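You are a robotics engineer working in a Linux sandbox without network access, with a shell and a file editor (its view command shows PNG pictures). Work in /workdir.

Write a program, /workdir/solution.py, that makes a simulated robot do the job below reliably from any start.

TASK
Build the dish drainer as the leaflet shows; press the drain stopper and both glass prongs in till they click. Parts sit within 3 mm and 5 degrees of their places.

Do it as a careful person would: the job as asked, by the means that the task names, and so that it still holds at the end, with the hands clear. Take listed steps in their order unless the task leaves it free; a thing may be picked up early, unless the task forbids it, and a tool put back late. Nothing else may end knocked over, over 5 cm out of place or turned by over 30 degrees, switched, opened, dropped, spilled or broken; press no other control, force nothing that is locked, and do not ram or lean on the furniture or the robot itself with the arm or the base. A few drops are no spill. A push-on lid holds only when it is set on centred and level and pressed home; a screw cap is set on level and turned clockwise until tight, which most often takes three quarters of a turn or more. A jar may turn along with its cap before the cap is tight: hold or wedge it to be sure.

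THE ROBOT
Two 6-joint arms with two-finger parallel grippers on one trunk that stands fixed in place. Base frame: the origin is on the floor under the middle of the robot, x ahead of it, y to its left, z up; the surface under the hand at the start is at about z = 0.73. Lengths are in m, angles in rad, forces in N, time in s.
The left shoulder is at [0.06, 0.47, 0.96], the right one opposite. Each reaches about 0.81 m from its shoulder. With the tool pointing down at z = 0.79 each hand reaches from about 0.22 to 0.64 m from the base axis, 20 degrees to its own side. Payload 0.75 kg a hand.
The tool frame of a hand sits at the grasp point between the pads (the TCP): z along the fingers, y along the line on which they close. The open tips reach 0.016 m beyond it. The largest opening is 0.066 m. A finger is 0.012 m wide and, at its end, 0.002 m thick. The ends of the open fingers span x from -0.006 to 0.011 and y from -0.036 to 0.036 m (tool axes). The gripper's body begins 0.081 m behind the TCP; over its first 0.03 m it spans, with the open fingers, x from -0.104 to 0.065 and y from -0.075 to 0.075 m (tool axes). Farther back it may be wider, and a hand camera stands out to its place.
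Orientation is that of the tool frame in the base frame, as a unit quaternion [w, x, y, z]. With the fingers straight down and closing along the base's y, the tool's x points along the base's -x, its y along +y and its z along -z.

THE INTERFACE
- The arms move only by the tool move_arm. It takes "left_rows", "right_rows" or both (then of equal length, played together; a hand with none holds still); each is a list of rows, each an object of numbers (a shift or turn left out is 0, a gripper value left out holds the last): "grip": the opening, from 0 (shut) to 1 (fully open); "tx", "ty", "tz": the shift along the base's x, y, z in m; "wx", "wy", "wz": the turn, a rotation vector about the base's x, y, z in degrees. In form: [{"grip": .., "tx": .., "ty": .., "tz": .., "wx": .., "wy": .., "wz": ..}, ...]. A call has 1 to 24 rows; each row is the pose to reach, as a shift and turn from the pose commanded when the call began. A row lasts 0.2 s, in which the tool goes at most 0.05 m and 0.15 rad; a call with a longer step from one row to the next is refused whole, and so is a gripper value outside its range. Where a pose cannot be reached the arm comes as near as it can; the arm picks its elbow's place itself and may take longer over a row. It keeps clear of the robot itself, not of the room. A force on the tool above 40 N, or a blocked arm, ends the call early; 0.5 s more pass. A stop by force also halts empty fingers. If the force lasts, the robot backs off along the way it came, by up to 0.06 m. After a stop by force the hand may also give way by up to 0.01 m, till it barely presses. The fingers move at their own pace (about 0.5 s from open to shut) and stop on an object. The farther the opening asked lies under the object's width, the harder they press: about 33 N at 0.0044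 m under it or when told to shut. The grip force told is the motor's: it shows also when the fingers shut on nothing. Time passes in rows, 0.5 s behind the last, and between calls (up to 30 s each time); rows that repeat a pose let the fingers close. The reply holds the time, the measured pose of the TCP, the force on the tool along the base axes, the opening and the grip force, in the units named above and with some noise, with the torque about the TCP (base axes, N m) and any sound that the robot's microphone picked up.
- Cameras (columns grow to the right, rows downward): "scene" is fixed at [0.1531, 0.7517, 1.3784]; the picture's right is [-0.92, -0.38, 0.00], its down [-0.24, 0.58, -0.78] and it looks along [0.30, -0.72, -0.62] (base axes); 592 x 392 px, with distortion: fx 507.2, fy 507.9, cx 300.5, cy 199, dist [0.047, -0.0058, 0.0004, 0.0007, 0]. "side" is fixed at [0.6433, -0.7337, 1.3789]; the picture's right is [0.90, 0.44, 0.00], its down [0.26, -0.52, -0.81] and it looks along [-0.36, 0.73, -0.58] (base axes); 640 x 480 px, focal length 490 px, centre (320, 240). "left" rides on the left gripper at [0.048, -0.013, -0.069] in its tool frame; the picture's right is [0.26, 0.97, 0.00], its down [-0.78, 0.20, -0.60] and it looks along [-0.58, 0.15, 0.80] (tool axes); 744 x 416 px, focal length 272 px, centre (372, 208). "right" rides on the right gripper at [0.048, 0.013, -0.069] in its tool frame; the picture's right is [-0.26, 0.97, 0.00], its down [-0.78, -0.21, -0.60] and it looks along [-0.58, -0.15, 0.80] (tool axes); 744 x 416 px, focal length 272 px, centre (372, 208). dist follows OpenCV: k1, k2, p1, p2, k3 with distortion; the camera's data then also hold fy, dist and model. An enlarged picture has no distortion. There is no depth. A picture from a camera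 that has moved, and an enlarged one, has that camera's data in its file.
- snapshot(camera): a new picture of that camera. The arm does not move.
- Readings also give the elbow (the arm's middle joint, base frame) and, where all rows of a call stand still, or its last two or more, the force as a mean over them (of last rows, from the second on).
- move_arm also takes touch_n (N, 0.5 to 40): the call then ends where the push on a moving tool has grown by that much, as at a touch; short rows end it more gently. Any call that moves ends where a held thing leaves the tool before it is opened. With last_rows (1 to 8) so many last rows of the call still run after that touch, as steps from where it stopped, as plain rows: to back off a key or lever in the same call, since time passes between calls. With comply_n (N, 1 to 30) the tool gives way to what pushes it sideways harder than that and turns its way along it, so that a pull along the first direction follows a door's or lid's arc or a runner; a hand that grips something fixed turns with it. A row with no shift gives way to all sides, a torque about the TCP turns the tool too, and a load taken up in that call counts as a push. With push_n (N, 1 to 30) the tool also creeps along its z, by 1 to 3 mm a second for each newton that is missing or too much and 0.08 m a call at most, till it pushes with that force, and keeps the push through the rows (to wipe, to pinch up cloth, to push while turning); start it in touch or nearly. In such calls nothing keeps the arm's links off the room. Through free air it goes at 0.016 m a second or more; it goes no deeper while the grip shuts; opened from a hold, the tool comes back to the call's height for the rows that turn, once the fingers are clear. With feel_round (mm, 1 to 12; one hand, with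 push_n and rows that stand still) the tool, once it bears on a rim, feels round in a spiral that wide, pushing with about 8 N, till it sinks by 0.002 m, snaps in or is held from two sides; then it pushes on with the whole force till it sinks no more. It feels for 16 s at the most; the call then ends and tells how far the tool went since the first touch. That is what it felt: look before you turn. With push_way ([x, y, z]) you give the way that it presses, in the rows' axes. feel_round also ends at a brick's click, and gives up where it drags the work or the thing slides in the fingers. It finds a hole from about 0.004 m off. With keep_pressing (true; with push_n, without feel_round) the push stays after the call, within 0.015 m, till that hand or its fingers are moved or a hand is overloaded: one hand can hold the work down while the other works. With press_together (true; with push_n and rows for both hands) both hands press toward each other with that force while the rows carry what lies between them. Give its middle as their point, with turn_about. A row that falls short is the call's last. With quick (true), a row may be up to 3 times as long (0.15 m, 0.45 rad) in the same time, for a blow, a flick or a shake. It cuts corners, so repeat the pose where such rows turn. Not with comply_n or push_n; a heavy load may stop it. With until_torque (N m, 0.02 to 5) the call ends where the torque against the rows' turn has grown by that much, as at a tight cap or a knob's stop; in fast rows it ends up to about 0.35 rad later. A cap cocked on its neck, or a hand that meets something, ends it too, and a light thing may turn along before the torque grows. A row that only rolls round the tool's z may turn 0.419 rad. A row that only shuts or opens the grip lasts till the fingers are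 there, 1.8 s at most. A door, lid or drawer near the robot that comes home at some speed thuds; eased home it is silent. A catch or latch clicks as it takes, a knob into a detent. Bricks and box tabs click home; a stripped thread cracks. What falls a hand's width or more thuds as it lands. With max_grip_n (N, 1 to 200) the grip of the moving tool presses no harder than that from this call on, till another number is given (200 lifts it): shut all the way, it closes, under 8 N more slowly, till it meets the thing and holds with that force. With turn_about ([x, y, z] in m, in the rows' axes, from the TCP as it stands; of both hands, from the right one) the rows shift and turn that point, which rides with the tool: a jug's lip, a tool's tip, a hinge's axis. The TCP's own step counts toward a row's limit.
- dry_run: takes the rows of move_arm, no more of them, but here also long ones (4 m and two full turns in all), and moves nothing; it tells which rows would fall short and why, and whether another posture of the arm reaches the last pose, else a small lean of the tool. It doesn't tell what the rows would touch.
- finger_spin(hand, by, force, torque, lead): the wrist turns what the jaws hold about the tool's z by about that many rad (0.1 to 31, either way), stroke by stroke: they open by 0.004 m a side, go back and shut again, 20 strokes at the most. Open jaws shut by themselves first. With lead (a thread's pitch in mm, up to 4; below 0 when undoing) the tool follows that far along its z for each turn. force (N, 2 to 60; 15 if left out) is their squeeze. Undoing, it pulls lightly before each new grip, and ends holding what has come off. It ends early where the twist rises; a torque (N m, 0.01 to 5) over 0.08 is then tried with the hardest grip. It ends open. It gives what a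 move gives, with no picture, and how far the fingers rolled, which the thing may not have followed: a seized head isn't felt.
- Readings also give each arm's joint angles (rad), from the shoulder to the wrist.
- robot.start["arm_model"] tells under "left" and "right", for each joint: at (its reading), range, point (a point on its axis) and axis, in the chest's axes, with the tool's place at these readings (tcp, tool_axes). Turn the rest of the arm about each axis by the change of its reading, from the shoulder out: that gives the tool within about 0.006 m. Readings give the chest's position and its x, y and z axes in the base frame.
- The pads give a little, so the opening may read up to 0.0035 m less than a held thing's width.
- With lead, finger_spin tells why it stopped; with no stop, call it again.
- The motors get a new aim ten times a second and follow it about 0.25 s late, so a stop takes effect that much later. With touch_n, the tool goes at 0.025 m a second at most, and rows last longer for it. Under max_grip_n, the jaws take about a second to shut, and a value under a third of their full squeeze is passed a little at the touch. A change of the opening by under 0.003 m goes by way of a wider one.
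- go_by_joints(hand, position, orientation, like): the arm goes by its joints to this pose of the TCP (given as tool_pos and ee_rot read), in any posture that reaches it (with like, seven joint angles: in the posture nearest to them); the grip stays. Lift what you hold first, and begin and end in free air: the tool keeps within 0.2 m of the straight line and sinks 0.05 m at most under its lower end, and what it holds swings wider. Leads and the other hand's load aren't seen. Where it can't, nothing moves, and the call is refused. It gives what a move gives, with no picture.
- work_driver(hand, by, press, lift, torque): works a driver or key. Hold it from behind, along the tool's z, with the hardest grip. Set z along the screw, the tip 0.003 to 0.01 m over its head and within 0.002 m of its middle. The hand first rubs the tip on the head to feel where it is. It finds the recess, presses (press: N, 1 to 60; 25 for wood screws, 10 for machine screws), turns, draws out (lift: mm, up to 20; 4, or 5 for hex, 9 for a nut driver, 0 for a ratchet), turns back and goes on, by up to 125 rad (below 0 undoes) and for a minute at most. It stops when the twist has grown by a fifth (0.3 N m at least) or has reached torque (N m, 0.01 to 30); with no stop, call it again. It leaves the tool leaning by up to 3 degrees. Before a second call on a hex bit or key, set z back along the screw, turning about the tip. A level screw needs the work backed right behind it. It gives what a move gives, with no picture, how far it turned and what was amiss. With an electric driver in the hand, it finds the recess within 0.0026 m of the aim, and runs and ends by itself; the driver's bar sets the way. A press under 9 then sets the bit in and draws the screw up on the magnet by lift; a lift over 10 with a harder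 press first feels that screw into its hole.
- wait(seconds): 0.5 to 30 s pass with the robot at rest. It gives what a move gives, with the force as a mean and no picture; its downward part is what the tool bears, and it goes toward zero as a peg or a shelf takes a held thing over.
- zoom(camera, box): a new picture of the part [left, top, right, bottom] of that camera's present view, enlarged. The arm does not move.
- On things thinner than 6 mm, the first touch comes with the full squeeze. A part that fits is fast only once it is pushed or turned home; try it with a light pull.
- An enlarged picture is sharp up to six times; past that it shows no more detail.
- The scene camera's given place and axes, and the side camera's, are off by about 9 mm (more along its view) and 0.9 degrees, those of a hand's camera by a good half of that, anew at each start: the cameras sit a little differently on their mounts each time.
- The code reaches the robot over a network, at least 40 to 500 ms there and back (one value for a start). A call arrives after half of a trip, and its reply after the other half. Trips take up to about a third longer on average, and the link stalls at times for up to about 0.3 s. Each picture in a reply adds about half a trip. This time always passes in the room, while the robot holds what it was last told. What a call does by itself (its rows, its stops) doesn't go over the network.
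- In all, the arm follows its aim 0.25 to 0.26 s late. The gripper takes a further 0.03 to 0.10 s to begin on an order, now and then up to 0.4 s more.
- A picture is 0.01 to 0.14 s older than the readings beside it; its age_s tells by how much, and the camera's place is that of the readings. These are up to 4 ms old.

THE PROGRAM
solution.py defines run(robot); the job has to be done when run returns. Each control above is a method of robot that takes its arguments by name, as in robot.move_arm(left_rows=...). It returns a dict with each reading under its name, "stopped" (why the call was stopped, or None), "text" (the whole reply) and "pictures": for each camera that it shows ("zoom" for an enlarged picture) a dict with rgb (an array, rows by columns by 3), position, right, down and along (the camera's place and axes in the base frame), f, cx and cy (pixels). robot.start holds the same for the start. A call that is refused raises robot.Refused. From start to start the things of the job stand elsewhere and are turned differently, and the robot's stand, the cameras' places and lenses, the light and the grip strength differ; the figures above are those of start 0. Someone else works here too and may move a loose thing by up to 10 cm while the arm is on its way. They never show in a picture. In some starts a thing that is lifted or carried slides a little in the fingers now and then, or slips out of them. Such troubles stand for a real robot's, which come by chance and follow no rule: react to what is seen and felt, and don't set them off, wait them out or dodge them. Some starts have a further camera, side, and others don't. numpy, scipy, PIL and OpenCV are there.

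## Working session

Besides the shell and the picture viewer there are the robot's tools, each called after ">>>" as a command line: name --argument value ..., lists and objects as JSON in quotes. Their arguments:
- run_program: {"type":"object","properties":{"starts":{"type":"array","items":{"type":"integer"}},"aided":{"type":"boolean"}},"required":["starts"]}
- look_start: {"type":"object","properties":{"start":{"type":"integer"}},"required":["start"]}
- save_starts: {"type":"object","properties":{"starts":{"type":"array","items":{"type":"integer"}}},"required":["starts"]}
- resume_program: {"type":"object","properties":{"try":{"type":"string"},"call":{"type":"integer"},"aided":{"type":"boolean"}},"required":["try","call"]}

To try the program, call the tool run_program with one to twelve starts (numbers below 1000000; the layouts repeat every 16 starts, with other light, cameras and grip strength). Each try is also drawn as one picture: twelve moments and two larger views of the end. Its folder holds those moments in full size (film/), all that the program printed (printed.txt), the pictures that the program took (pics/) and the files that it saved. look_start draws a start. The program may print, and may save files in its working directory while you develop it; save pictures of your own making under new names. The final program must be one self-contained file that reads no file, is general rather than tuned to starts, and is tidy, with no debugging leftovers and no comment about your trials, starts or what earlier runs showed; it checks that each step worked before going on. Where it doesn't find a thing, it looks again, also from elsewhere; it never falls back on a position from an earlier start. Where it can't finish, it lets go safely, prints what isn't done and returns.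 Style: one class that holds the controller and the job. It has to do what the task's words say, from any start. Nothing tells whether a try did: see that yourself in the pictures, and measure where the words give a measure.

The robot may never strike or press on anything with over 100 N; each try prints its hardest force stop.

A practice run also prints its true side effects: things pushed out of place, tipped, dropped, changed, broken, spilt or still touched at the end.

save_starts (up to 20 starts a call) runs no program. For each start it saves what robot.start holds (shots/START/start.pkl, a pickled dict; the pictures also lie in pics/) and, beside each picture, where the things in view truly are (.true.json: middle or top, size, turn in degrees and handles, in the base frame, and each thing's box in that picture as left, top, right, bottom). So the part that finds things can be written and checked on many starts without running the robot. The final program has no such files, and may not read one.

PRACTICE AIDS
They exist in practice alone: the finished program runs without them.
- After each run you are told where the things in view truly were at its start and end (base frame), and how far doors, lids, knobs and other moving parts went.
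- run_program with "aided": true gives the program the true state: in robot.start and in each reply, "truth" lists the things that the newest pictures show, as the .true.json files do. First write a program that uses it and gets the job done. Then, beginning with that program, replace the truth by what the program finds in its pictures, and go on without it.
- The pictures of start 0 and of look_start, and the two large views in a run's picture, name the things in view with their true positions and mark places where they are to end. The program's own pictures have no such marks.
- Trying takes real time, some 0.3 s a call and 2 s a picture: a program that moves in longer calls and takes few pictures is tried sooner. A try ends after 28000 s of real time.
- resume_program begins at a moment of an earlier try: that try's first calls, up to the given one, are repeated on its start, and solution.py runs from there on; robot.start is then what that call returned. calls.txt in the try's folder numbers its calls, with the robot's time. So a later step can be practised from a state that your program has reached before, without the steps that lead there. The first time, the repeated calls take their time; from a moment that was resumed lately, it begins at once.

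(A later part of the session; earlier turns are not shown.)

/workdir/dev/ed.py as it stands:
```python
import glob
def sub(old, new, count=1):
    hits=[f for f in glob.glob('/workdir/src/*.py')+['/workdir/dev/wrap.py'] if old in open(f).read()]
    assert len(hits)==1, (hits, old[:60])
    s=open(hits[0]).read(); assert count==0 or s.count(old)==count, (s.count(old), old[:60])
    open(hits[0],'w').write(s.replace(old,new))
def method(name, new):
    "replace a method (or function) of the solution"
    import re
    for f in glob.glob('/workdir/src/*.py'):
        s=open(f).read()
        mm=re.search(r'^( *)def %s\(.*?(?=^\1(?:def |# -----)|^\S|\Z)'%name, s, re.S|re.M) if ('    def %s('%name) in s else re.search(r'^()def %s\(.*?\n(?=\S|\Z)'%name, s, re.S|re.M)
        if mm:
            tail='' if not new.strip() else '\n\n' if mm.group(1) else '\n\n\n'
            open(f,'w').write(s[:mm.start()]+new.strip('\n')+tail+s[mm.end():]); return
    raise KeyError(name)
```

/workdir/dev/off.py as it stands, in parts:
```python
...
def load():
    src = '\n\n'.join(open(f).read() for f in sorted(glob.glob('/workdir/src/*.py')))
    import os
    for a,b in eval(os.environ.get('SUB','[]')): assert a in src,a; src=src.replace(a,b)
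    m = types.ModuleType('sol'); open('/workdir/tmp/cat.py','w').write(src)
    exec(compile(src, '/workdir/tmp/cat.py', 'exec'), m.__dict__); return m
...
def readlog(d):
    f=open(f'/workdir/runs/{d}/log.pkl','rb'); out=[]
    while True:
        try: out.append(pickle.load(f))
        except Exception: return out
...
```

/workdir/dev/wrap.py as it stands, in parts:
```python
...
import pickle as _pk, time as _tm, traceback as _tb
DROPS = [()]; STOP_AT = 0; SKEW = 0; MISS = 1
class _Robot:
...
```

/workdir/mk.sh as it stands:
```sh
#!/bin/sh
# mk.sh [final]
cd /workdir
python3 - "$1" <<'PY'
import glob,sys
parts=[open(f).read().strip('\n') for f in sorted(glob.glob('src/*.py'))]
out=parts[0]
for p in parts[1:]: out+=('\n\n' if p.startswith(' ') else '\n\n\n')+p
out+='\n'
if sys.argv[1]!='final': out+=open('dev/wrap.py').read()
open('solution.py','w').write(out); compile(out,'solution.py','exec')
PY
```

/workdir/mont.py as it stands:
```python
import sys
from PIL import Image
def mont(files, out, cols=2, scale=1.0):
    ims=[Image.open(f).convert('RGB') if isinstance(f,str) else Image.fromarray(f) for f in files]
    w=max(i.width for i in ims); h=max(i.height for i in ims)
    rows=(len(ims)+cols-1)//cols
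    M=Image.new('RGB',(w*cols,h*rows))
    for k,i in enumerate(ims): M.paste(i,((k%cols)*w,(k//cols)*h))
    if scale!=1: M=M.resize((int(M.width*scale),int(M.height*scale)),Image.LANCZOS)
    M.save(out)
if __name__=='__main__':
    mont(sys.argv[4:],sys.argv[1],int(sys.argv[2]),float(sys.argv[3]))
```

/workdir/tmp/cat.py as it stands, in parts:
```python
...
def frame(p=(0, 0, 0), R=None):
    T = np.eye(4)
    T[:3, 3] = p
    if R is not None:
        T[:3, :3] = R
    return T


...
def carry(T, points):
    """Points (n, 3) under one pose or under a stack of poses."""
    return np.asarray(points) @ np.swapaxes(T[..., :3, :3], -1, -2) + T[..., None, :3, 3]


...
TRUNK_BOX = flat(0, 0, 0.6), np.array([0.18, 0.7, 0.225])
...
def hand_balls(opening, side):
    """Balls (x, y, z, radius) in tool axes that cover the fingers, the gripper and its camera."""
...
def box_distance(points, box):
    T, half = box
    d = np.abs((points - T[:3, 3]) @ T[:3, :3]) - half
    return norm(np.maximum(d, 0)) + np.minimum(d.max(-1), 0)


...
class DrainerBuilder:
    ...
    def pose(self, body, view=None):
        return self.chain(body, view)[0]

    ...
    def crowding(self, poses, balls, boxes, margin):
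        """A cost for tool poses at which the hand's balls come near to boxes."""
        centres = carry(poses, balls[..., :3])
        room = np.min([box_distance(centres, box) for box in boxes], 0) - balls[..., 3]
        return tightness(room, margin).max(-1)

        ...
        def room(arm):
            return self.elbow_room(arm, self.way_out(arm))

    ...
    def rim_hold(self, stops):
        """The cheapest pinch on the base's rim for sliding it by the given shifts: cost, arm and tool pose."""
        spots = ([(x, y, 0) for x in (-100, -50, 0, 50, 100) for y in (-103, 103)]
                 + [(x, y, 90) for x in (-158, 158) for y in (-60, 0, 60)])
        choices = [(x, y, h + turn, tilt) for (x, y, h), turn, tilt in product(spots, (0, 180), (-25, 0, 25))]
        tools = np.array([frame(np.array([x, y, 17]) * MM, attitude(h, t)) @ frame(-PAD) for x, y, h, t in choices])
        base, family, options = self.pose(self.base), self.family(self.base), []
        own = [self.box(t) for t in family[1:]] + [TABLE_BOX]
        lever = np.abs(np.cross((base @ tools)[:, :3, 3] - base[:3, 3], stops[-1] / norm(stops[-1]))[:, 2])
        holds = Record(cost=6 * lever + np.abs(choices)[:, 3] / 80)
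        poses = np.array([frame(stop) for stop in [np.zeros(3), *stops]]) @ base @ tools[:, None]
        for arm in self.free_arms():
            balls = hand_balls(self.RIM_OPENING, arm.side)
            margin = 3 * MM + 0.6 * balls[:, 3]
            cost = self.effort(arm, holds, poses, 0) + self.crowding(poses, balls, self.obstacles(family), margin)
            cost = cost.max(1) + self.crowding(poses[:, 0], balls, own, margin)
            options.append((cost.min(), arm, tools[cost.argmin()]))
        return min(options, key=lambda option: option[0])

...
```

```bash
cd /workdir && grep -n "TRUNK_BOX\|TABLE_BOX\|fixtures" src/*.py; sed -n '/^def hand_balls/,/^def boxes_on/p' src/a_geo.py; sed -n '/^def tightness/,/^$/p' src/a_geo.py; sed -n '/^def strain/,/^$/p' src/a_geo.py; grep -l "robot's body" runs/*/log.txt | head -30; grep -h "robot's body" runs/*/log.txt | cut -c1-200 | head
```

```text
src/a_geo.py:105:TABLE_BOX = flat(0.6, 0, TABLE - 0.5), np.array([2, 2, 0.5])
src/a_geo.py:106:TRUNK_BOX = flat(0, 0, 0.6), np.array([0.18, 0.7, 0.225])
src/c_est.py:26:        self.fixtures = [TABLE_BOX, TRUNK_BOX]
src/c_est.py:422:        self.fixtures = [TABLE_BOX, TRUNK_BOX, (leaflet, np.array([0.05, 0.22, 0.155]))]
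src/d_move.py:126:        return self.fixtures + [box for thing in standing for box in self.solids(thing)]
src/d_move.py:132:        return self.tool_chain(arm, q)[0] @ inverse(command) @ TRUNK_BOX[0], TRUNK_BOX[1]
src/e_plan.py:196:        own = [self.box(t) for t in family[1:]] + [TABLE_BOX]
src/f_job.py:175:        corners, boxes = carry(self.pose(arm.held), arm.held.mesh.corners), self.obstacles()[len(self.fixtures):]
def hand_balls(opening, side):
    """Balls (x, y, z, radius) in tool axes that cover the fingers, the gripper and its camera."""
    finger = [(0, 1, 14.5, 1.5), (7, 1, 14.5, 1.5), (-2, 4, 5, 3), (8, 4, 5, 3), (-5, 8, -8, 6), (8, 8, -8, 6),
              (-9, 12, -25, 9), (8, 12, -25, 9), (-13, 16, -47, 12), (16, 16, -47, 12), (-10, 18, -70, 13),
              (8, 18, -70, 13)]
    fingers = np.array([(x, s * y, z, r) for x, y, z, r in finger for s in (-1, 1)])
    body = [(x, y, -98, 19) for x in (-12, 12) for y in (-58, -29, 0, 29, 58)]
    body += [(x, y, -90, 9) for x in (-22, 22) for y in (-66, 66)]
    body += [(0, 0, z, 36) for z in (-140, -170, -200)]
    body += [(-45, 0, -130, 24), (-84, 0, -114, 35), (52, -15 * side, -76, 18)]
    travel = np.vstack([np.sign(fingers) * [0, 0.5, 0, 0], np.zeros((len(body), 4))])
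    return np.vstack([fingers, body]) * MM + np.multiply.outer(opening, travel)


def grip_balls(holds, side):
    """For each of some holds, balls that cover the open hand, its tips as they shut, and its widest parts' way in."""
    balls = hand_balls(holds.opening, side)
    tips = [hand_balls(opening, side)[:, :12] for opening in (holds.width, (holds.width + holds.opening) / 2)]
    wake = [balls[:, -2:] - [0, 0, back, 0] for back in (0.025, 0.05, 0.075)]
    return np.concatenate([balls, *tips, *wake], 1)


def tightness(room, margin):
    """A cost that rises from 0 at the margin to 4 where there is no room."""
    return 4 * np.maximum(1 - room / margin, 0) ** 2


def box_distance(points, box):
    T, half = box
    d = np.abs((points - T[:3, 3]) @ T[:3, :3]) - half
    return norm(np.maximum(d, 0)) + np.minimum(d.max(-1), 0)


# ---------------------------------------------------------------- part models, in mm

# Red, green, blue, and whether the brightness depends too much on the light to be relied on.
PAINT = dict(table=(175, 175, 180, 0), tray=(92, 100, 112, 0), floor=(76, 83, 93, 0), hole=(22, 20, 20, 0),
             wood=(165, 130, 85, 0), green=(90, 155, 62, 0), orange=(200, 100, 42, 0), white=(205, 207, 202, 1),
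             rim=(205, 207, 202, 1), inner=(120, 122, 117, 0), steel=(170, 170, 170, 1), finger=(0, 0, 0, 0))


def skin(rings, paints, at=(0, 0, 0)):
    """Triangles between successive rings. A paint marked '~' gives no edges worth fitting."""
    count, n = rings.shape[:2]
    i, j = np.meshgrid(np.arange(count - 1), np.arange(n), indexing='ij')
    a, b = i * n + j, i * n + (j + 1) % n
    faces = np.stack([a, b, b + n, a, b + n, a + n], -1).reshape(-1, 3)
    paints = [paints] * (count - 1) if isinstance(paints, str) else paints
    return rings.reshape(-1, 3) + at, faces, np.repeat(paints, 2 * n)


def lathe(profile, paints, at=(0, 0, 0), half=None, n=6):
    """Sweeps a profile of (radius, z) round an axis or a rectangle; a radius of None closes it."""
    if half is None:
        angle = np.arange(4 * n) * np.pi / 2 / n
        core, out = 0, np.c_[np.cos(angle), np.sin(angle)]
    else:
        corners = np.array([[1, 1], [-1, 1], [-1, -1], [1, -1]])
        angle = (np.arange(4)[:, None] + np.linspace(0, 1, n + 1)).ravel() * np.pi / 2
        core, out = np.repeat(corners * half, n + 1, 0), np.c_[np.cos(angle), np.sin(angle)] if n else corners
    rings = [np.c_[0 * out if r is None else core + r * out, np.full(len(out), z)] for r, z in profile]
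    return skin(np.array(rings, float), paints, at)


def block(half_x, half_y, bottom, top, paints, at=(0, 0, 0)):
    return lathe([(None, bottom), (0, bottom), (0, top), (None, top)], paints, at, (half_x, half_y), 0)


def turned(piece, vector, at):
    return piece[0] @ rot(vector).T + at, piece[1], piece[2]


def slab(half_x, half_y, half_z, corner, edge, height):
    """A green block with rounded corners in its x-z outline and rounded edges at its y faces."""
    end = [(corner - edge * (1 - np.cos(a)), half_y - edge * (1 - np.sin(a))) for a in np.radians([0, 30, 60, 88])]
    end.append((None, half_y))
    piece = lathe([(r, -z) for r, z in end[::-1]] + end, 'green', half=(half_x - corner, half_z - corner), n=3)
    return turned(piece, (np.pi / 2, 0, 0), (0, 0, height))


def bead(outer, inner, top, r):
    """Profile of a wall's rounded top."""
    angles = np.radians([0, 30, 60, 90])
    return ([(outer - r + r * np.cos(a), top - r + r * np.sin(a)) for a in angles]
            + [(inner + r - r * np.sin(a), top - r + r * np.cos(a)) for a in angles])


def mesh(pieces):
    starts = np.cumsum([0] + [len(p[0]) for p in pieces])
    V = np.vstack([p[0] for p in pieces]) * MM
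    F = np.vstack([p[1] + s for p, s in zip(pieces, starts)])
    N = np.cross(V[F[:, 1]] - V[F[:, 0]], V[F[:, 2]] - V[F[:, 0]])
    real = norm(N) > 1e-12
    F, N, marked = F[real], N[real] / norm(N[real])[:, None], np.concatenate([p[2] for p in pieces])[real]
    paint = np.char.lstrip(marked, '~')
    sides = {}
    for face, corners in enumerate(F.tolist()):
        for a, b in zip(corners, corners[1:] + corners[:1]):
            sides.setdefault((min(a, b), max(a, b)), []).append(face)
    edges, pairs = map(np.array, zip(*[(e, f) for e, f in sides.items() if len(f) == 2]))
    fold = (N[pairs[:, 0]] * N[pairs[:, 1]]).sum(1)
    colour = np.array([PAINT[p] for p in paint], float)
    sharp = (fold < 0.78) | (colour[pairs[:, 0]] != colour[pairs[:, 1]]).any(1)
    keep = (sharp | (fold < 0.9999)) & (paint == marked)[pairs].all(1)
    return Record(V=V, F=F, N=N, paint=paint, colour=colour,
                  edges=edges[keep], pairs=pairs[keep], sharp=sharp[keep],
                  middle=(V.max(0) + V.min(0)) / 2, half=(V.max(0) - V.min(0)) / 2,
                  corners=np.array(list(product(*zip(V.min(0), V.max(0))))))


def outline_of(model, paint, count=240):
    """Points spread along a model's edges, taken from the middle of those that have a certain paint."""
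    A, D = model.V[model.edges[:, 0]], np.diff(model.V[model.edges], axis=1)[:, 0]
    length = np.r_[0, np.cumsum(norm(D))]
    s = (np.arange(count) + 0.5) * length[-1] / count
    k = np.searchsorted(length, s) - 1
    points, painted = A[k] + ((s - length[k]) / norm(D[k]))[:, None] * D[k], model.paint[model.pairs[k, 0]] == paint
    middle = points[painted].mean(0)
    return Record(points=points - middle, middle=middle, painted=painted, directions=D[k], sharp=model.sharp[k],
                  normals=model.N[model.pairs[k].T])


DRAIN = (110, -74)
RAILS = [(-46, -55), (-46, 55)]
CUP = (113, 44)
SOCKETS = [(85, -34), (135, -34)]
HOOP_HOLES = [-64, -32, 0, 32, 64]
HOOP_TOP = (0, 0, 95 * MM)
# Middles and half sizes of boxes that cover a hoop, and the rim of the base.
HOOP_BOXES = [((0, 0, 95), (6, 28, 7)), ((0, 0, 93), (3, 48, 5)), ((0, 0, 45), (3, 58, 45))]
RIM_BOXES = [((x, 0, 10), (1.5, 104, 10)) for x in (-158, 158)] + [((0, y, 10), (159, 1.5, 10)) for y in (-103, 103)]


def boxes_on(T, listed):
def tightness(room, margin):
    """A cost that rises from 0 at the margin to 4 where there is no room."""
    return 4 * np.maximum(1 - room / margin, 0) ** 2

def strain(shoulder, T):
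    """A cost for tool poses that passes 1 near the ends of the arm's reach and of its joints' ranges."""
    q = np.abs(joints_for(shoulder, T))
    span = norm(wrist_of(T) - shoulder)
    excess = [(span - 0.55) / 0.035, (0.26 - span) / 0.06, (q[..., 3] - 1.2) / 0.8, (0.75 - q[..., 4]) / 0.35,
              (q[..., 4] - 1.85) / 0.22, (q[..., 5] - 2.0) / 0.7]
    return sum(np.maximum(e, 0) ** 4 for e in excess) + 0.05 * q[..., 5]

runs/015_start14/log.txt
runs/015_start15/log.txt
runs/023_start31/log.txt
runs/025_start38/log.txt
runs/027_start47/log.txt
runs/027_start54/log.txt
runs/027_start62/log.txt
runs/028_start63/log.txt
runs/032_start214/log.txt
94 143s   !! None None [('right hand out of reach, approached as far as the arm can', "row 2 (row 2: the arm would meet the robot's body; short by 0.005 m and 0.0 rad)")]
100 152s   !! None None [('right hand out of reach, approached as far as the arm can', "row 2 (row 2: the arm would meet the robot's body; short by 0.007 m and 0.0 rad)")]
105 159s   !! None None [('right hand out of reach, approached as far as the arm can', "row 6 (row 6: the arm would meet the robot's body; short by 0.005 m and 0.0 rad)")]
111 168s   !! None None [('right hand out of reach, approached as far as the arm can', "row 3 (row 3: the arm would meet the robot's body; short by 0.005 m and 0.0 rad)")]
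114 172s   !! None None [('right hand out of reach, approached as far as the arm can', "row 4 (row 4: the arm would meet the robot's body; short by 0.016 m and 0.0 rad)")]
117 177s   !! None None [('right hand out of reach, approached as far as the arm can', "row 4 (row 4: the arm would meet the robot's body; short by 0.011 m and 0.0 rad)")]
123 186s   !! None None [('right hand out of reach, approached as far as the arm can', "row 2 (row 2: the arm would meet the robot's body; short by 0.005 m and 0.0 rad)")]
129 194s   !! None None [('right hand out of reach, approached as far as the arm can', "row 2 (row 2: the arm would meet the robot's body; short by 0.005 m and 0.0 rad)")]
54 69s   !! None None [('left hand out of reach, approached as far as the arm can', "row 3 (row 3: the arm would meet the robot's body; short by 0.005 m and 0.0 rad)")]
60 77s   !! None None [('left hand out of reach, approached as far as the arm can', "row 3 (row 3: the arm would meet the robot's body; short by 0.005 m and 0.0 rad)")]
```

```bash
cd /workdir && cat dev/off.py | head -80; ls runs/032_start214/pics | sed -n 60,100p | tr '\n' ' '
```

```text
"offline helpers"
import sys, glob, json, pickle, time, types
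sys.path.insert(0, '/workdir')
import numpy as np, cv2
from mont import mont
def load():
    src = '\n\n'.join(open(f).read() for f in sorted(glob.glob('/workdir/src/*.py')))
    import os
    for a,b in eval(os.environ.get('SUB','[]')): assert a in src,a; src=src.replace(a,b)
    m = types.ModuleType('sol'); open('/workdir/tmp/cat.py','w').write(src)
    exec(compile(src, '/workdir/tmp/cat.py', 'exec'), m.__dict__); return m
def truths(S):
    out = {}
    for f in glob.glob(f'/workdir/shots/{S%16}/pics/*.true.json'):
        for t in json.load(open(f))['things']: out[(t['name'], tuple(t['centre']))] = t
    return list(out.values())
NAME = {'base':'drainer base','rail':'drainer rail','hoop':'plate hoop','cup':'cutlery cup','divider':'cup divider','prong':'glass prong','stopper':'drain stopper'}
def draw(m, b, view, things=None, scale=1):
    im = np.clip(view.image,0,255).astype(np.uint8)
    im = cv2.resize(im, None, fx=scale, fy=scale, interpolation=cv2.INTER_CUBIC)
    for t in things or b.located() + [view.fingers]:
        M = m.inverse(b.pose(view.camera, view)) @ b.pose(t, view)
        p = m.contour(view, t.mesh, M, *b.scene(view))
        if p is None: continue
        for (u, v), e in zip(p.uv, p.either):
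            x, y = int(round((u+.5)*scale-.5)), int(round((v+.5)*scale-.5))
            im[y:y+1+(scale>1), x:x+1+(scale>1)] = (0,255,255) if e else (255,0,0)
    return im
def readlog(d):
    f=open(f'/workdir/runs/{d}/log.pkl','rb'); out=[]
    while True:
        try: out.append(pickle.load(f))
        except Exception: return out
def saved_views(d):
    return {x[2]:x[3] for x in readlog(d) if x[0]=='view'}
def as_view(m, d, name, v, meshes):
    from PIL import Image
    view=types.SimpleNamespace(image=np.array(Image.open(picmap(d)[name]).convert('RGB')).astype('f4'),f=v['f'],centre=v['centre'],size=v['size'])
    scene=[(meshes[k],M) for k,M,_ in v['things']]+[(m.finger_mesh(o),M) for o,M in v['fingers']]
    return view,scene
def overlay(m, d, name, v, meshes, scale=1, marks=True):
    view,scene=as_view(m,d,name,v,meshes)
    im=view.image*min(2.5,200/np.percentile(view.image,95))
    im=cv2.resize(np.clip(im,0,255).astype(np.uint8),None,fx=scale,fy=scale,interpolation=cv2.INTER_CUBIC if scale>1 else cv2.INTER_AREA)
    for model,M in scene if marks else []:
        p=m.contour(view,model,M,scene,v['W'][:3,2])
        if p is None: continue
        for (u,w),e in zip(p.uv,p.either):
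            y,x=int(round((w+.5)*scale-.5)),int(round((u+.5)*scale-.5)); k=1+(scale>=2); im[y:y+k,x:x+k]=(0,255,255) if e else (255,0,0)
    cv2.putText(im,name,(3,12),0,.45,(255,255,0)); return im
import os, functools
@functools.lru_cache(None)
def picmap(d):
    mine=[p['file'] for x in readlog(d) if x[0]!='view' and x[1]>0 for p in x[3]['pictures'].values()]
    theirs=sorted((f for f in glob.glob(f'/workdir/runs/{d}/pics/*.png') if not os.path.basename(f).startswith('000')),key=lambda f:int(os.path.basename(f).split('_')[0]))
    return dict(zip(mine,theirs),**{f'000_{c}.png':f'/workdir/runs/{d}/pics/000_{c}.png' for c in ('left','right')})
084_zoom.png 085_right.json 085_right.png 089_zoom.json 089_zoom.png 090_right.json 090_right.png 101_zoom.json 101_zoom.png 102_right.json 102_right.png 108_right.json 108_right.png 110_right.json 110_right.png 118_right.json 118_right.png 121_left.json 121_left.png 122_right.json 122_right.png 129_zoom.json 129_zoom.png 130_right.json 130_right.png 132_zoom.json 132_zoom.png 133_right.json 133_right.png 148_zoom.json 148_zoom.png 149_right.json 149_right.png 151_right.json 151_right.png 153_right.json 153_right.png 161_right.json 161_right.png 166_left.json 166_left.png 
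```

```bash
cd /workdir && grep -H "robot's body" runs/0{23,25,27,28,32}*/log.txt | cut -c1-260; grep -H "limit at 40" runs/0{25,26,27,28,29,31,32}*/log.txt | cut -c1-260
cat > dev/t70.py <<'E'
from off import *
m=load()
np.set_printoptions(precision=3,suppress=True,linewidth=200)
d=sys.argv[1]; L=[x for x in readlog(d) if x[0]!='view']
from scipy.spatial.transform import Rotation as R
for x in L:
    if x[1] in map(int,sys.argv[2:]):
        r=x[3]
        for h,side in (('left',1),('right',-1)):
            if h+'_rows' in x[2]:
                w,*v=r[h+'_ee_rot']; T=m.frame(r[h+'_tool_pos'],R.from_quat([*v,w]).as_matrix())
                b=m.hand_balls(r[h+'_grip_width'],side); c=m.carry(T,b[:,:3]); room=m.box_distance(c,m.TRUNK_BOX)-b[:,3]
                k=np.argsort(room)[:4]
                print(x[1],h,T[:3].ravel(),'F',r[h+'_force'],'M',r[h+'_moment'])
                for i in k: print('   ',b[i]*1e3,c[i],room[i]*1e3)
E
cd dev; python3 t70.py 032_start214 179 180 181 182 183 184
```

```text
runs/023_start31/log.txt:102 168s   !! None None [('left hand out of reach, approached as far as the arm can', "row 2 (row 2: the arm would meet the robot's body; short by 0.004 m and 0.017 rad)")]
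runs/023_start31/log.txt:121 214s   !! None None [('right hand out of reach, approached as far as the arm can', "row 2 (row 2: the arm would meet the robot's body; short by 0.005 m and 0.0 rad)")]
runs/025_start38/log.txt:159 233s   !! None None [('right hand out of reach, approached as far as the arm can', "row 6 (row 6: the arm would meet the robot's body; short by 0.006 m and 0.0 rad)")]
runs/027_start47/log.txt:102 138s   !! None None [('left hand out of reach, approached as far as the arm can', "row 2 (row 2: the arm would meet the robot's body; short by 0.005 m and 0.017 rad)")]
runs/027_start54/log.txt:137 207s   !! None None [('right hand out of reach, approached as far as the arm can', "row 7 (row 7: the arm would meet the robot's body; short by 0.007 m and 0.0 rad)")]
runs/027_start62/log.txt:478 731s   !! None None [('left hand out of reach, approached as far as the arm can', "row 4 (row 4: the arm would meet the robot's body; short by 0.015 m and 0.0 rad)")]
runs/027_start62/log.txt:479 732s   !! None None [('left hand out of reach, approached as far as the arm can', "row 1 (row 1: the arm would meet the robot's body; short by 0.007 m and 0.017 rad)")]
runs/027_start62/log.txt:482 736s   !! None None [('left hand out of reach, approached as far as the arm can', "row 1 (row 1: the arm would meet the robot's body; short by 0.011 m and 0.017 rad)")]
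runs/027_start62/log.txt:483 737s   !! None None [('left hand out of reach, approached as far as the arm can', "row 2 (row 2: the arm would meet the robot's body; short by 0.009 m and 0.0 rad)")]
runs/028_start63/log.txt:104 155s   !! None None [('left hand out of reach, approached as far as the arm can', "row 2 (row 2: the arm would meet the robot's body; short by 0.005 m and 0.017 rad)")]
runs/032_start214/log.txt:180 261s   !! stopped in row 9 (left hand): the force on the tool passed its limit at 40 N (the readings are from after the stop) (hand on the robot's body); the commanded pose is now the measured one None []
runs/025_start34/log.txt:149 284s   !! stopped in row 3 (right hand): the force on the tool passed its limit at 40 N (the readings are from after the stop); the commanded pose is now the measured one None []
runs/025_start34/log.txt:149 284s FAILED stopped in row 3 (right hand): the force on the tool passed its limit at 40 N (the readings are from after the stop); the commanded pose is now the measured one
runs/025_start34/log.txt:694 1224s   !! stopped in row 12 (left hand): the force on the tool passed its limit at 40 N (the readings are from after the stop) (hand on the other arm); the commanded pose is now the measured one None []
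runs/032_start214/log.txt:180 261s   !! stopped in row 9 (left hand): the force on the tool passed its limit at 40 N (the readings are from after the stop) (hand on the robot's body); the commanded pose is now the measured one None []
179 left [ 0.011  0.998  0.054  0.275  1.    -0.011  0.003  0.014  0.003  0.054 -0.999  0.754] F [12.6, -21.1, -9.2] M [0.3, 0.23, 0.02]
    [-22. -66. -90.   9.] [ 0.204 -0.008  0.84 ] 19.22590040328405
    [ 22. -66. -90.   9.] [0.204 0.036 0.841] 19.715228654684072
    [-12. -58. -98.  19.] [0.211 0.002 0.849] 20.375657584441587
    [ 12. -58. -98.  19.] [0.212 0.026 0.849] 20.635587268997504
180 left [-0.011  0.998  0.065  0.249  1.     0.012 -0.014  0.032 -0.014  0.065 -0.998  0.757] F [-6.5, 18.0, 1.9] M [-0.45, 0.31, -0.2]
    [ 12. -58. -98.  19.] [0.185 0.044 0.851] 7.388136728795968
    [-12. -58. -98.  19.] [0.185 0.02  0.851] 7.778403547586597
    [ 22. -66. -90.   9.] [0.177 0.054 0.842] 8.297784256792818
    [-22. -66. -90.   9.] [0.178 0.01  0.843] 8.93560176572037
181 left [-0.01   0.998  0.065  0.249  1.     0.01  -0.011  0.032 -0.012  0.065 -0.998  0.757] F [-5.6, 17.5, 1.0] M [-0.51, 0.32, -0.22]
    [ 12. -58. -98.  19.] [0.185 0.044 0.851] 7.423334485525071
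    [-12. -58. -98.  19.] [0.185 0.02  0.851] 7.740204330911628
    [ 22. -66. -90.   9.] [0.177 0.054 0.842] 8.359006663004466
    [-22. -66. -90.   9.] [0.178 0.01  0.843] 8.870858285829765
182 left [-0.01   0.998  0.065  0.249  1.     0.01  -0.011  0.032 -0.012  0.065 -0.998  0.757] F [-4.9, 12.3, 2.7] M [-0.06, 0.03, -0.05]
    [ 12. -58. -98.  19.] [0.185 0.044 0.851] 7.558821928174479
    [-12. -58. -98.  19.] [0.185 0.02  0.851] 7.876834982438761
    [ 22. -66. -90.   9.] [0.177 0.054 0.842] 8.459006663004455
    [-22. -66. -90.   9.] [0.178 0.01  0.843] 8.970858285829754
183 left [-0.014  0.998  0.066  0.249  1.     0.014 -0.001  0.03  -0.002  0.066 -0.998  0.803] F [0.2, 1.8, -9.7] M [-0.29, -0.2, -0.08]
    [ 16. -24. -47.  12.] [0.222 0.046 0.848] 36.1995497321346
    [-13. -24. -47.  12.] [0.223 0.017 0.848] 36.58373160727274
    [  8. -20. -25.   9.] [0.228 0.038 0.827] 38.80005869368331
    [ -9. -20. -25.   9.] [0.228 0.021 0.827] 39.04037945133932
184 left [-0.023  0.998  0.065  0.249  1.     0.023  0.004  0.029  0.002  0.065 -0.998  0.874] F [-1.7, 2.4, -9.0] M [-0.33, -0.17, 0.01]
    [  7.   -33.95  14.5    1.5 ] [0.216 0.035 0.857] 46.96843031826139
    [  0.   -33.95  14.5    1.5 ] [0.216 0.028 0.857] 47.076825594369176
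    [  8.   -36.95   5.     3.  ] [0.212 0.036 0.867] 49.81553035499261
    [ -2.   -36.95   5.     3.  ] [0.213 0.026 0.867] 49.93851320502366
```

View /workdir/runs/032_start214/film.png

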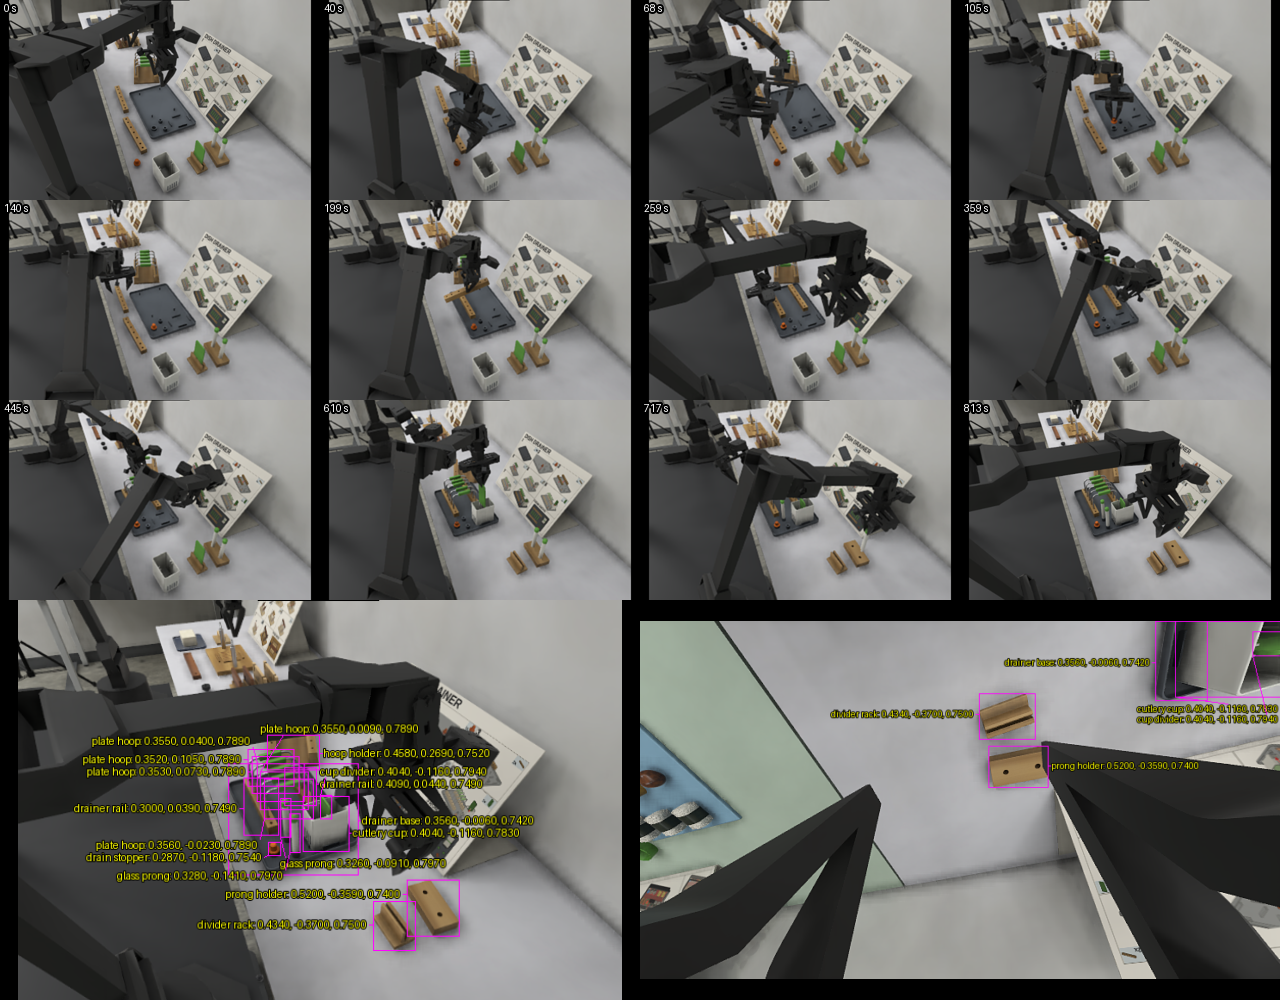

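```bash
cd /workdir && cat dev/t9.py; grep -H "SLIDE\|END slid" runs/0{27,28,29,31,32}*/log.txt | cut -c1-140 | sed 's/runs\///; s/\/log.txt//' | paste - - | awk '{$1=$1};1' | cut -c1-200
```

```text
"offline planning on true layouts"
from off import *
m = load()
EXTRA={10:('prong holder',.711,-.224,91)}
for S,d in ((1,'014_start1'),(3,'015_start3'),(6,'015_start6'),(7,'014_start7')):
    k='prong holder' if S in (1,6) else 'divider rack'
    l=[l for l in open(f'/workdir/runs/{d}/log.txt') if f'find {k} True' in l][0]; v=l.split('[')[1].replace(']','').split(); EXTRA[S]=(k,float(v[0]),float(v[1]),float(v[3]))
HOLDS=None
def setup(S):
    global HOLDS
    st=pickle.load(open(f'/workdir/shots/{S}/start.pkl','rb'))
    b=m.DrainerBuilder(types.SimpleNamespace(start=st)); tr=truths(S); HOLDS=b.holds=HOLDS or b.holds
    if S in EXTRA: tr.append(dict(name=EXTRA[S][0],centre=EXTRA[S][1:3],yaw=EXTRA[S][3]))
    for th in b.things:
        if th.parent: continue
        t=[t for t in tr if t['name']==NAME.get(th.kind,th.kind)][0]; tr.remove(t)
        b.put(th,b.table,m.flat(*t['centre'][:2],0,np.radians(t['yaw'])),np.zeros(6))
    b.note_surroundings()
    return b
def desc(b,g):
    T=g.tool@m.frame(m.PAD); return '%s%d/%d'%(g.arm.name[0].upper(),round(np.degrees(np.arccos(-T[2,2]))),round(1e3*m.norm(T[:2,3])))
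def simulate(b):
    out=[]
    def slide(sl):
        out.append('[SLIDE %s%s]'%(sl.arm.name[0],np.round(sl.stops[-1][:2]*100).astype(int))); b.base.rel=m.frame(sl.stops[-1])@b.base.rel
    def take(g):
        b.put(g.part,g.arm,m.inverse(b.holds[g.part.kind].tools[g.hold]),np.zeros(6)); g.arm.held=g.part; b.other(g.arm).held=None
    def pick(g,seat):
        c=b.seat_costs([seat])[0,0]; out.append(' %s%s:%.1f%s'%(seat.kind[0],desc(b,g),c,'!!'*bool(c>2.5))); take(g)
    def change(g,M): out.append('>%s(%d)'%(desc(b,g),np.degrees(np.arccos(min(1,M[2,2]))))); take(g)
    def install(plan):
        s=m.strain(plan.arm.shoulder,b.tool_over(plan,0.03))
        if s>1: out.append('{%.1f}'%s)
        plan.arm.held=None; b.settle(plan.part,plan.seat)
    b.slide_base,b.install,b.pick,b.change_hands=slide,install,pick,change; b.snapshot=b.measure_held=lambda *a:None
    while b.waiting() and len(out)<40: b.advance()
    return ''.join(out)
if __name__=='__main__':
  for S in map(int, sys.argv[1:]):
    b=setup(S); t0=time.time(); print(S,simulate(b),'%.0fs'%(time.time()-t0),flush=True)
027_start47:87 108s SLIDE L [-102 -7] at [3.0 -103.0 26.0] 027_start47:106 143s END slid [-97.0 -3.7 -0.0][0.0 -0.0 0.6]
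027_start49:88 118s SLIDE L [-14 46] at [-158.0 3.0 26.0] 027_start49:104 143s END slid [-12.9 35.9 -0.2][-0.0 0.0 0.7]
027_start49:148 201s SLIDE L [-88 -23] at [3.0 -103.0 26.0] 027_start49:165 236s END slid [-79.1 -15.8 0.0][-0.0 0.0 1.3]
027_start50:101 124s SLIDE L [-99 -75] at [-1.1 -103.0 26.4] 027_start50:120 157s END slid [-84.9 -65.7 -0.0][0.0 -0.0 2.2]
027_start50:149 186s SLIDE L [-15 63] at [-158.0 3.0 26.0] 027_start50:166 219s END slid [-15.9 53.4 -0.0][0.0 -0.0 0.9]
027_start50:345 422s SLIDE R [2 21] at [158.0 3.0 26.0] 027_start50:362 448s END slid [4.4 10.7 -0.3][0.0 -0.0 1.1]
027_start54:124 176s SLIDE R [-89 44] at [-53.0 -103.0 26.0] 027_start54:142 215s END slid [-53.9 26.7 0.1][-0.0 0.0 0.2]
027_start58:107 151s SLIDE L [-52 61] at [-97.0 -103.0 26.0] 027_start58:125 182s END slid [-53.2 59.6 0.1][0.0 0.0 -0.0]
027_start58:162 225s SLIDE L [-50 3] at [3.0 -103.0 26.0] 027_start58:179 258s END slid [-43.7 6.7 -0.1][0.0 -0.0 0.4]
027_start59:145 185s SLIDE L [-98 16] at [-47.0 -103.0 26.0] 027_start59:162 219s END slid [-89.3 23.5 -0.1][0.0 -0.0 1.4]
027_start60:148 193s SLIDE R [-104 34] at [-3.0 -103.0 26.0] 027_start60:166 232s END slid [-100.1 30.2 -0.0][-0.0 -0.0 -0.8]
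027_start61:109 153s SLIDE L [-104 -30] at [-51.1 -103.0 26.4] 027_start61:126 183s END slid [-94.4 -21.2 -0.0][0.0 -0.0 2.8]
027_start61:155 215s SLIDE L [-9 67] at [-158.0 -3.0 26.0] 027_start61:173 254s END slid [-12.6 57.1 -0.1][-0.0 0.0 -0.2]
027_start62:130 181s SLIDE R [-93 46] at [-47.0 -103.0 26.0] 027_start62:148 218s END slid [-92.6 39.1 -0.0][0.0 0.0 -0.5]
027_start64:86 116s SLIDE L [-23 10] at [-47.0 -103.0 26.0] 027_start64:102 137s END slid [-20.2 10.1 -0.1][-0.0 -0.0 0.2]
027_start64:147 198s SLIDE L [-78 29] at [-47.0 -103.0 26.0] 027_start64:164 232s END slid [-72.2 31.2 -0.0][-0.0 0.0 0.8]
028_start51:129 159s SLIDE L [-99 -5] at [3.0 -103.0 26.0] 028_start51:146 193s END slid [-96.6 -0.0 -0.0][0.0 -0.0 0.7]
028_start52:91 144s SLIDE L [-67 7] at [-47.0 -103.0 26.0] 028_start52:108 176s END slid [-57.7 12.1 -0.0][0.0 -0.0 2.3]
028_start52:463 699s SLIDE R [-43 -27] at [51.1 -103.0 26.4] 028_start52:479 727s END slid [-33.6 -28.7 0.4][-0.1 0.1 -0.6]
028_start53:134 196s SLIDE L [-100 89] at [-97.0 -103.0 26.0] 028_start53:150 231s END slid [-103.0 85.1 -0.3][-0.0 -0.0 -2.1]
028_start55:127 159s SLIDE L [-100 83] at [-97.0 -103.0 26.0] 028_start55:145 198s END slid [-91.2 84.1 -0.2][0.0 0.0 2.0]
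028_start56:139 227s SLIDE L [-88 61] at [-97.0 -103.0 26.0] 028_start56:156 269s END slid [-80.0 61.8 0.0][-0.0 0.0 1.4]
028_start57:91 131s SLIDE R [-77 1] at [-3.0 -103.0 26.0] 028_start57:108 162s END slid [-69.6 -2.4 0.0][-0.0 -0.0 -1.9]
028_start57:148 223s SLIDE R [-34 20] at [-53.0 -103.0 26.0] 028_start57:165 259s END slid [-24.7 14.5 0.0][-0.0 -0.0 -0.9]
028_start63:88 121s SLIDE L [-103 -4] at [3.0 -103.0 26.0] 028_start63:108 161s END slid [-98.7 -0.9 -0.1][0.0 -0.0 1.1]
028_start74:89 137s SLIDE L [-54 64] at [-97.0 -103.0 26.0] 028_start74:106 167s END slid [-56.9 61.4 0.2][0.0 0.0 -0.8]
028_start74:147 232s SLIDE L [-49 -11] at [3.0 -103.0 26.0] 028_start74:164 270s END slid [-43.2 -6.0 -0.0][0.0 -0.0 1.5]
028_start76:141 192s SLIDE R [-104 34] at [-3.0 -103.0 26.0] 028_start76:159 232s END slid [-101.5 27.7 0.0][-0.0 -0.0 -2.0]
028_start77:104 154s SLIDE L [-106 -30] at [-51.1 -103.0 26.4] 028_start77:121 184s END slid [-94.9 -17.3 0.0][0.0 0.0 4.5]
028_start77:150 218s SLIDE L [-12 62] at [-158.0 -3.0 26.0] 028_start77:168 256s END slid [-13.6 57.4 -0.1][-0.0 0.0 -0.1]
028_start78:128 204s SLIDE R [-93 45] at [-47.0 -103.0 26.0] 028_start78:144 236s END slid [-86.5 40.0 0.1][0.0 0.0 -0.2]
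028_start94:131 192s SLIDE R [-77 40] at [-47.0 -103.0 26.0] 028_start94:148 229s END slid [-77.0 37.2 -0.1][0.0 0.0 -1.9]
029_start65:155 174s SLIDE L [-11 45] at [-158.0 3.0 26.0] 029_start65:172 200s END slid [-10.4 37.4 -0.2][-0.0 0.0 0.2]
029_start68:132 156s SLIDE L [-65 8] at [-47.0 -103.0 26.0] 029_start68:150 191s END slid [-55.9 14.4 0.2][0.0 0.0 1.7]
029_start70:175 224s SLIDE R [-38 29] at [-53.0 -103.0 26.0] 029_start70:192 254s END slid [-28.3 22.2 0.0][-0.0 0.0 -1.1]
029_start73:146 215s SLIDE R [-77 2] at [-3.0 -103.0 26.0] 029_start73:163 249s END slid [-69.8 -2.4 -0.0][-0.0 -0.0 -1.6]
031_start203:111 202s SLIDE L [-50 27] at [-47.0 -103.0 26.0] 031_start203:127 233s END slid [-46.0 28.8 -0.0][0.0 -0.0 0.6]
031_start203:168 301s SLIDE L [-54 -17] at [3.0 -103.0 26.0] 031_start203:185 341s END slid [-46.0 -10.5 -0.0][0.0 -0.0 1.0]
031_start210:100 151s SLIDE L [-102 -75] at [-1.1 -103.0 26.4] 031_start210:119 192s END slid [-84.2 -65.2 -0.0][0.0 -0.0 2.4]
031_start210:148 233s SLIDE L [-6 77] at [-158.0 -3.0 26.0] 031_start210:166 280s END slid [-10.3 68.1 0.1][0.0 0.0 -0.6]
032_start203:139 249s SLIDE L [-98 17] at [-47.0 -103.0 26.0] 032_start203:156 290s END slid [-93.0 24.5 -0.1][-0.0 -0.0 1.9]
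032_start209:101 150s SLIDE L [-13 46] at [-158.0 3.0 26.0] 032_start209:117 176s END slid [-13.5 39.8 -0.1][-0.0 0.0 0.3]
032_start209:156 234s SLIDE L [-87 -27] at [3.0 -103.0 26.0] 032_start209:173 271s END slid [-77.5 -21.4 0.1][-0.0 0.0 0.9]
032_start212:122 154s SLIDE L [-63 15] at [-47.0 -103.0 26.0] 032_start212:139 181s END slid [-56.5 21.6 0.1][0.0 -0.0 0.8]
032_start212:193 255s SLIDE L [-45 -20] at [53.0 -103.0 26.0] 032_start212:212 297s END slid [-34.3 -17.3 -0.0][0.0 0.0 0.1]
032_start213:140 210s SLIDE L [-103 92] at [-97.0 -103.0 26.0] 032_start213:156 244s END slid [-103.0 90.2 -0.1][-0.0 -0.0 -1.1]
032_start214:168 231s SLIDE L [-89 43] at [-47.0 -103.0 26.0] 032_start214:185 267s END slid [-64.3 40.3 -0.1][-0.0 -0.0 1.1]
032_start218:102 178s SLIDE L [-50 61] at [-97.0 -103.0 26.0] 032_start218:120 216s END slid [-51.4 56.7 0.1][0.0 0.0 -0.4]
032_start218:159 275s SLIDE L [-51 4] at [3.0 -103.0 26.0] 032_start218:176 315s END slid [-45.5 7.6 -0.0][0.0 -0.0 0.1]
032_start219:144 194s SLIDE L [-100 3] at [-47.0 -103.0 26.0] 032_start219:161 231s END slid [-91.2 11.3 -0.1][0.0 -0.0 2.3]
032_start227:136 184s SLIDE L [-100 -29] at [53.0 -103.0 26.0] 032_start227:153 220s END slid [-96.6 -15.0 -0.0][0.0 -0.0 1.5]
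```

```bash
cd /workdir/dev && python3 - <<'E'
s=open('t9.py').read()
s=s.replace("""        out.append('[SLIDE %s%s]'%(sl.arm.name[0],np.round(sl.stops[-1][:2]*100).astype(int))); b.base.rel=m.frame(sl.stops[-1])@b.base.rel""",
"""        b.base.rel=m.frame(sl.stops[-1])@b.base.rel; B=m.hand_balls(0.016,sl.arm.side); room=(m.box_distance(m.carry(b.pose(b.base)@sl.tool,B[:,:3]),m.TRUNK_BOX)-B[:,3]).min()
        out.append('[SLIDE %s%s x%.0f at%s room%.0f]'%(sl.arm.name[0],np.round(sl.stops[-1][:2]*100).astype(int),1e3*b.pose(b.base)[0,3],np.round(sl.tool[:2,3]*1e3).astype(int),1e3*room))""")
open('t9.py','w').write(s)
E
(python3 t9.py 0 1 2 3 4 5 6 7 > ../tmp/p_a.txt &  python3 t9.py 8 9 10 11 12 13 14 15 > ../tmp/p_b.txt; wait); cat ../tmp/p_a.txt ../tmp/p_b.txt
```

```text
0  sR5/0:0.1 rL5/0:0.1 rL35/0:1.3[SLIDE l[-10   4] x394 at[ -47 -103] room40] hL0/0:0.1 hL0/0:0.1 hL0/0:0.1 hL5/0:0.1 hL15/0:0.2 cR0/0:0.1 dR10/0:0.2 pR15/0:0.1 pR15/0:0.1 71s
1  sR5/0:0.2 rL10/0:0.2[SLIDE l[-1  4] x532 at[-158    3] room277] rL30/0:0.6[SLIDE l[-9 -1] x444 at[   3 -103] room88] hL5/0:0.1 hL5/0:0.1 hL5/0:0.1 hL10/0:0.1 hL20/0:0.2 cR20/0:0.3 dR35/0:0.4 pR15/0:0.1 pR20/0:0.1 33s
2  sR0/0:0.0 rL25/0:0.4 rR15/0:13.3!![SLIDE l[-10  -8] x439 at[  -1 -103] room81][SLIDE l[0 9] x439 at[-158    3] room195] hL5/0:0.1 hL10/0:0.1 hL20/0:0.2 hL25/10:0.6 hL40/19:1.0 cR0/0:0.1 dR10/0:0.1 pR5/0:0.0 pR5/0:0.0 31s
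3  sR20/0:0.6 rL0/0:0.1 rL35/0:1.0[SLIDE l[-10  -2] x446 at[   3 -103] room90] hL0/0:0.0 hL0/0:0.0 hL0/0:0.0 hL0/0:0.1 hL10/0:0.1 cR30/0:0.4 dR40/0:0.6 pR20/0:0.1 pR30/0:0.3 28s
4  sR30/0:0.8 rL5/0:0.1[SLIDE l[-6  1] x474 at[ -47 -103] room112] rL5/0:0.3 hL0/0:0.0 hL0/0:0.0 hL5/0:0.1 hL15/0:0.1 hL25/0:0.3 cR30/0:0.4 dR50/0:0.8 pR10/0:0.0 pR15/0:0.1 23s
5  sR0/0:0.1 rR0/0:0.1 rR30/0:0.6[SLIDE l[-10   9] x358 at[ -97 -103] room13] hL0/0:0.1 hL0/0:0.1 hL0/0:0.1 hL5/0:0.1 hL15/0:0.2 cR5/0:0.0 dR0/0:0.1 pR0/0:0.0 pR0/0:0.0 25s
6  sR20/0:0.6 rL5/0:0.1 rR28/0:1.1[SLIDE r[-9  4] x332 at[ 97 103] room182] hL0/0:0.0 hL0/0:0.1 hL0/0:0.1 hL5/0:0.1 hL15/0:0.2 cR5/0:0.1 dR5/0:0.1 pR0/0:0.0 pR0/0:0.0 27s
7  sR0/0:0.0 rL20/0:0.1 rR25/0:1.0[SLIDE l[-10   7] x371 at[ -97 -103] room25] hL0/0:0.0 hL0/0:0.0 hL5/0:0.1 hL15/0:0.1 hL20/0:0.3 cR5/0:0.1 dR5/0:0.1 pR0/0:0.0 pR0/0:0.0 26s
8  sR5/0:0.1 rL5/0:0.1 rL30/0:0.8[SLIDE l[-8  6] x393 at[ -97 -103] room38] hL0/0:0.0 hL0/0:0.0 hL0/0:0.1 hL5/0:0.1 hL15/0:0.1 cR0/0:0.1 dR10/0:0.1 pR0/0:0.0 pR5/0:0.0 72s
9  sR0/0:0.3 rL20/0:0.2[SLIDE r[-8  0] x413 at[  -3 -103] room58] rL25/0:0.9[SLIDE r[-2  1] x388 at[ -53 -103] room33] hL0/0:0.1 hL5/0:0.1 hL20/0:0.2 hL25/19:0.7 hL45/19:1.2 cR5/0:0.1 dR0/0:0.1 pR0/0:0.0 pR0/0:0.0 35s
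10  sR5/0:0.1 rL20/0:0.4[SLIDE l[-5  7] x521 at[ -97 -103] room161] rL28/0:1.3[SLIDE l[-5 -1] x471 at[   3 -103] room114] hL0/0:0.0 hL0/0:0.0 hL5/0:0.1 hL15/0:0.1 hL20/0:0.2 cR30/0:0.4 dR40/0:0.5 pR40/0:0.5 pR45/0:1.0 32s
11  sR5/0:0.3 rL10/0:0.2[SLIDE l[-3  0] x527 at[ -47 -103] room166] rL37/0:1.9[SLIDE l[-7  1] x452 at[ -47 -103] room92] hL0/0:0.0 hL0/0:0.0 hL5/0:0.0 hL15/0:0.1 hL20/0:0.2 cR25/0:0.3 dR35/0:0.5 pR10/0:0.1 pR15/0:0.1 29s
12  sR5/0:0.9 rR0/0:0.1 rR35/0:0.8[SLIDE r[-10   3] x374 at[  -3 -103] room23] hL5/0:0.1 hL15/0:0.1 hL20/0:0.4 hL25/0:2.0 hL20/0:2.3>R60/19(29) cR0/0:0.1 dR5/0:0.1 pR0/0:0.0 pR0/0:0.0 31s
13  sR0/0:0.0 rR20/0:0.4 rR15/0:7.7!![SLIDE l[-10  -3] x443 at[ -51 -103] room84][SLIDE l[0 9] x443 at[-158   -1] room165] hL5/0:0.1 hL10/0:0.1 hL20/0:0.2 hL25/19:0.6 hL35/19:1.6 cR5/0:0.1 dR15/0:0.2 pR5/0:0.0 pR10/0:0.0 27s
14  sR20/0:0.7 rR5/0:0.1 rR19/0:0.9[SLIDE r[-10   6] x327 at[ -47 -103] room175] hL30/0:0.3 hL50/19:1.6 hL60/0:1.7>R25/19(29) hL50/19:1.7>R20/19(29) hL60/0:1.6>R25/19(29) cR10/0:0.1 dR10/0:0.4 pR10/0:0.0 pR20/0:0.1 38s
15  sR0/0:0.0 rL21/0:1.4 rL26/60:3.2!! hL0/0:0.0 hL0/0:0.0 hL0/0:0.1 hL5/0:0.1 hL15/0:0.2 cR25/0:0.3 dR35/0:0.4 pR5/0:0.0 pR15/0:0.1 28s
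```

```bash
cd /workdir/dev && python3 - <<'E'
from ed import *
sub("""            cost = cost.max(1) + self.crowding(poses[:, 0], balls, own, margin)
""","""            cost += 2 * self.crowding(poses, balls, [TRUNK_BOX], 0.03)
            cost = cost.max(1) + self.crowding(poses[:, 0], balls, own, margin)
""")
E
sed -i 's/MISS = 1/MISS = 0/' wrap.py; grep -n "^DROPS" wrap.py
(python3 t9.py 5 6 7 > ../tmp/p_a.txt &  python3 t9.py 9 12 0 > ../tmp/p_b.txt; wait); cat ../tmp/p_a.txt ../tmp/p_b.txt
```

```text
5:DROPS = [()]; STOP_AT = 0; SKEW = 0; MISS = 0
5  sR0/0:0.1 rR0/0:0.1 rR30/0:0.6[SLIDE r[-10   9] x358 at[158   3] room116] hL0/0:0.1 hL0/0:0.1 hL0/0:0.1 hL5/0:0.1 hL15/0:0.2 cR5/0:0.0 dR0/0:0.1 pR0/0:0.0 pR0/0:0.0 38s
6  sR20/0:0.6 rL5/0:0.1 rR28/0:1.1[SLIDE r[-9  4] x332 at[ 97 103] room182] hL0/0:0.0 hL0/0:0.1 hL0/0:0.1 hL5/0:0.1 hL15/0:0.2 cR5/0:0.1 dR5/0:0.1 pR0/0:0.0 pR0/0:0.0 44s
7  sR0/0:0.0 rL20/0:0.1 rR25/0:1.0[SLIDE l[-10   7] x371 at[ -97 -103] room25] hL0/0:0.0 hL0/0:0.0 hL5/0:0.1 hL15/0:0.1 hL20/0:0.3 cR5/0:0.1 dR5/0:0.1 pR0/0:0.0 pR0/0:0.0 43s
9  sR0/0:0.3 rL20/0:0.2[SLIDE r[-8  0] x413 at[  -3 -103] room58] rL25/0:0.9[SLIDE r[-2  1] x388 at[ -53 -103] room33] hL0/0:0.1 hL5/0:0.1 hL20/0:0.2 hL25/19:0.7 hL45/19:1.2 cR5/0:0.1 dR0/0:0.1 pR0/0:0.0 pR0/0:0.0 47s
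12  sR5/0:0.9 rR0/0:0.1 rR35/0:0.8[SLIDE r[-10   3] x374 at[ -53 -103] room25] hL5/0:0.1 hL15/0:0.1 hL20/0:0.4 hL25/0:2.0 hL20/0:2.3>R60/19(29) cR0/0:0.1 dR5/0:0.1 pR0/0:0.0 pR0/0:0.0 47s
0  sR5/0:0.1 rL5/0:0.1 rL35/0:1.3[SLIDE l[-10   4] x394 at[ -47 -103] room40] hL0/0:0.1 hL0/0:0.1 hL0/0:0.1 hL5/0:0.1 hL15/0:0.2 cR0/0:0.1 dR10/0:0.2 pR15/0:0.1 pR15/0:0.1 59s
```

```bash
cd /workdir && ./mk.sh && cp solution.py tmp/sol_033.py
```

```text
(no output)
```

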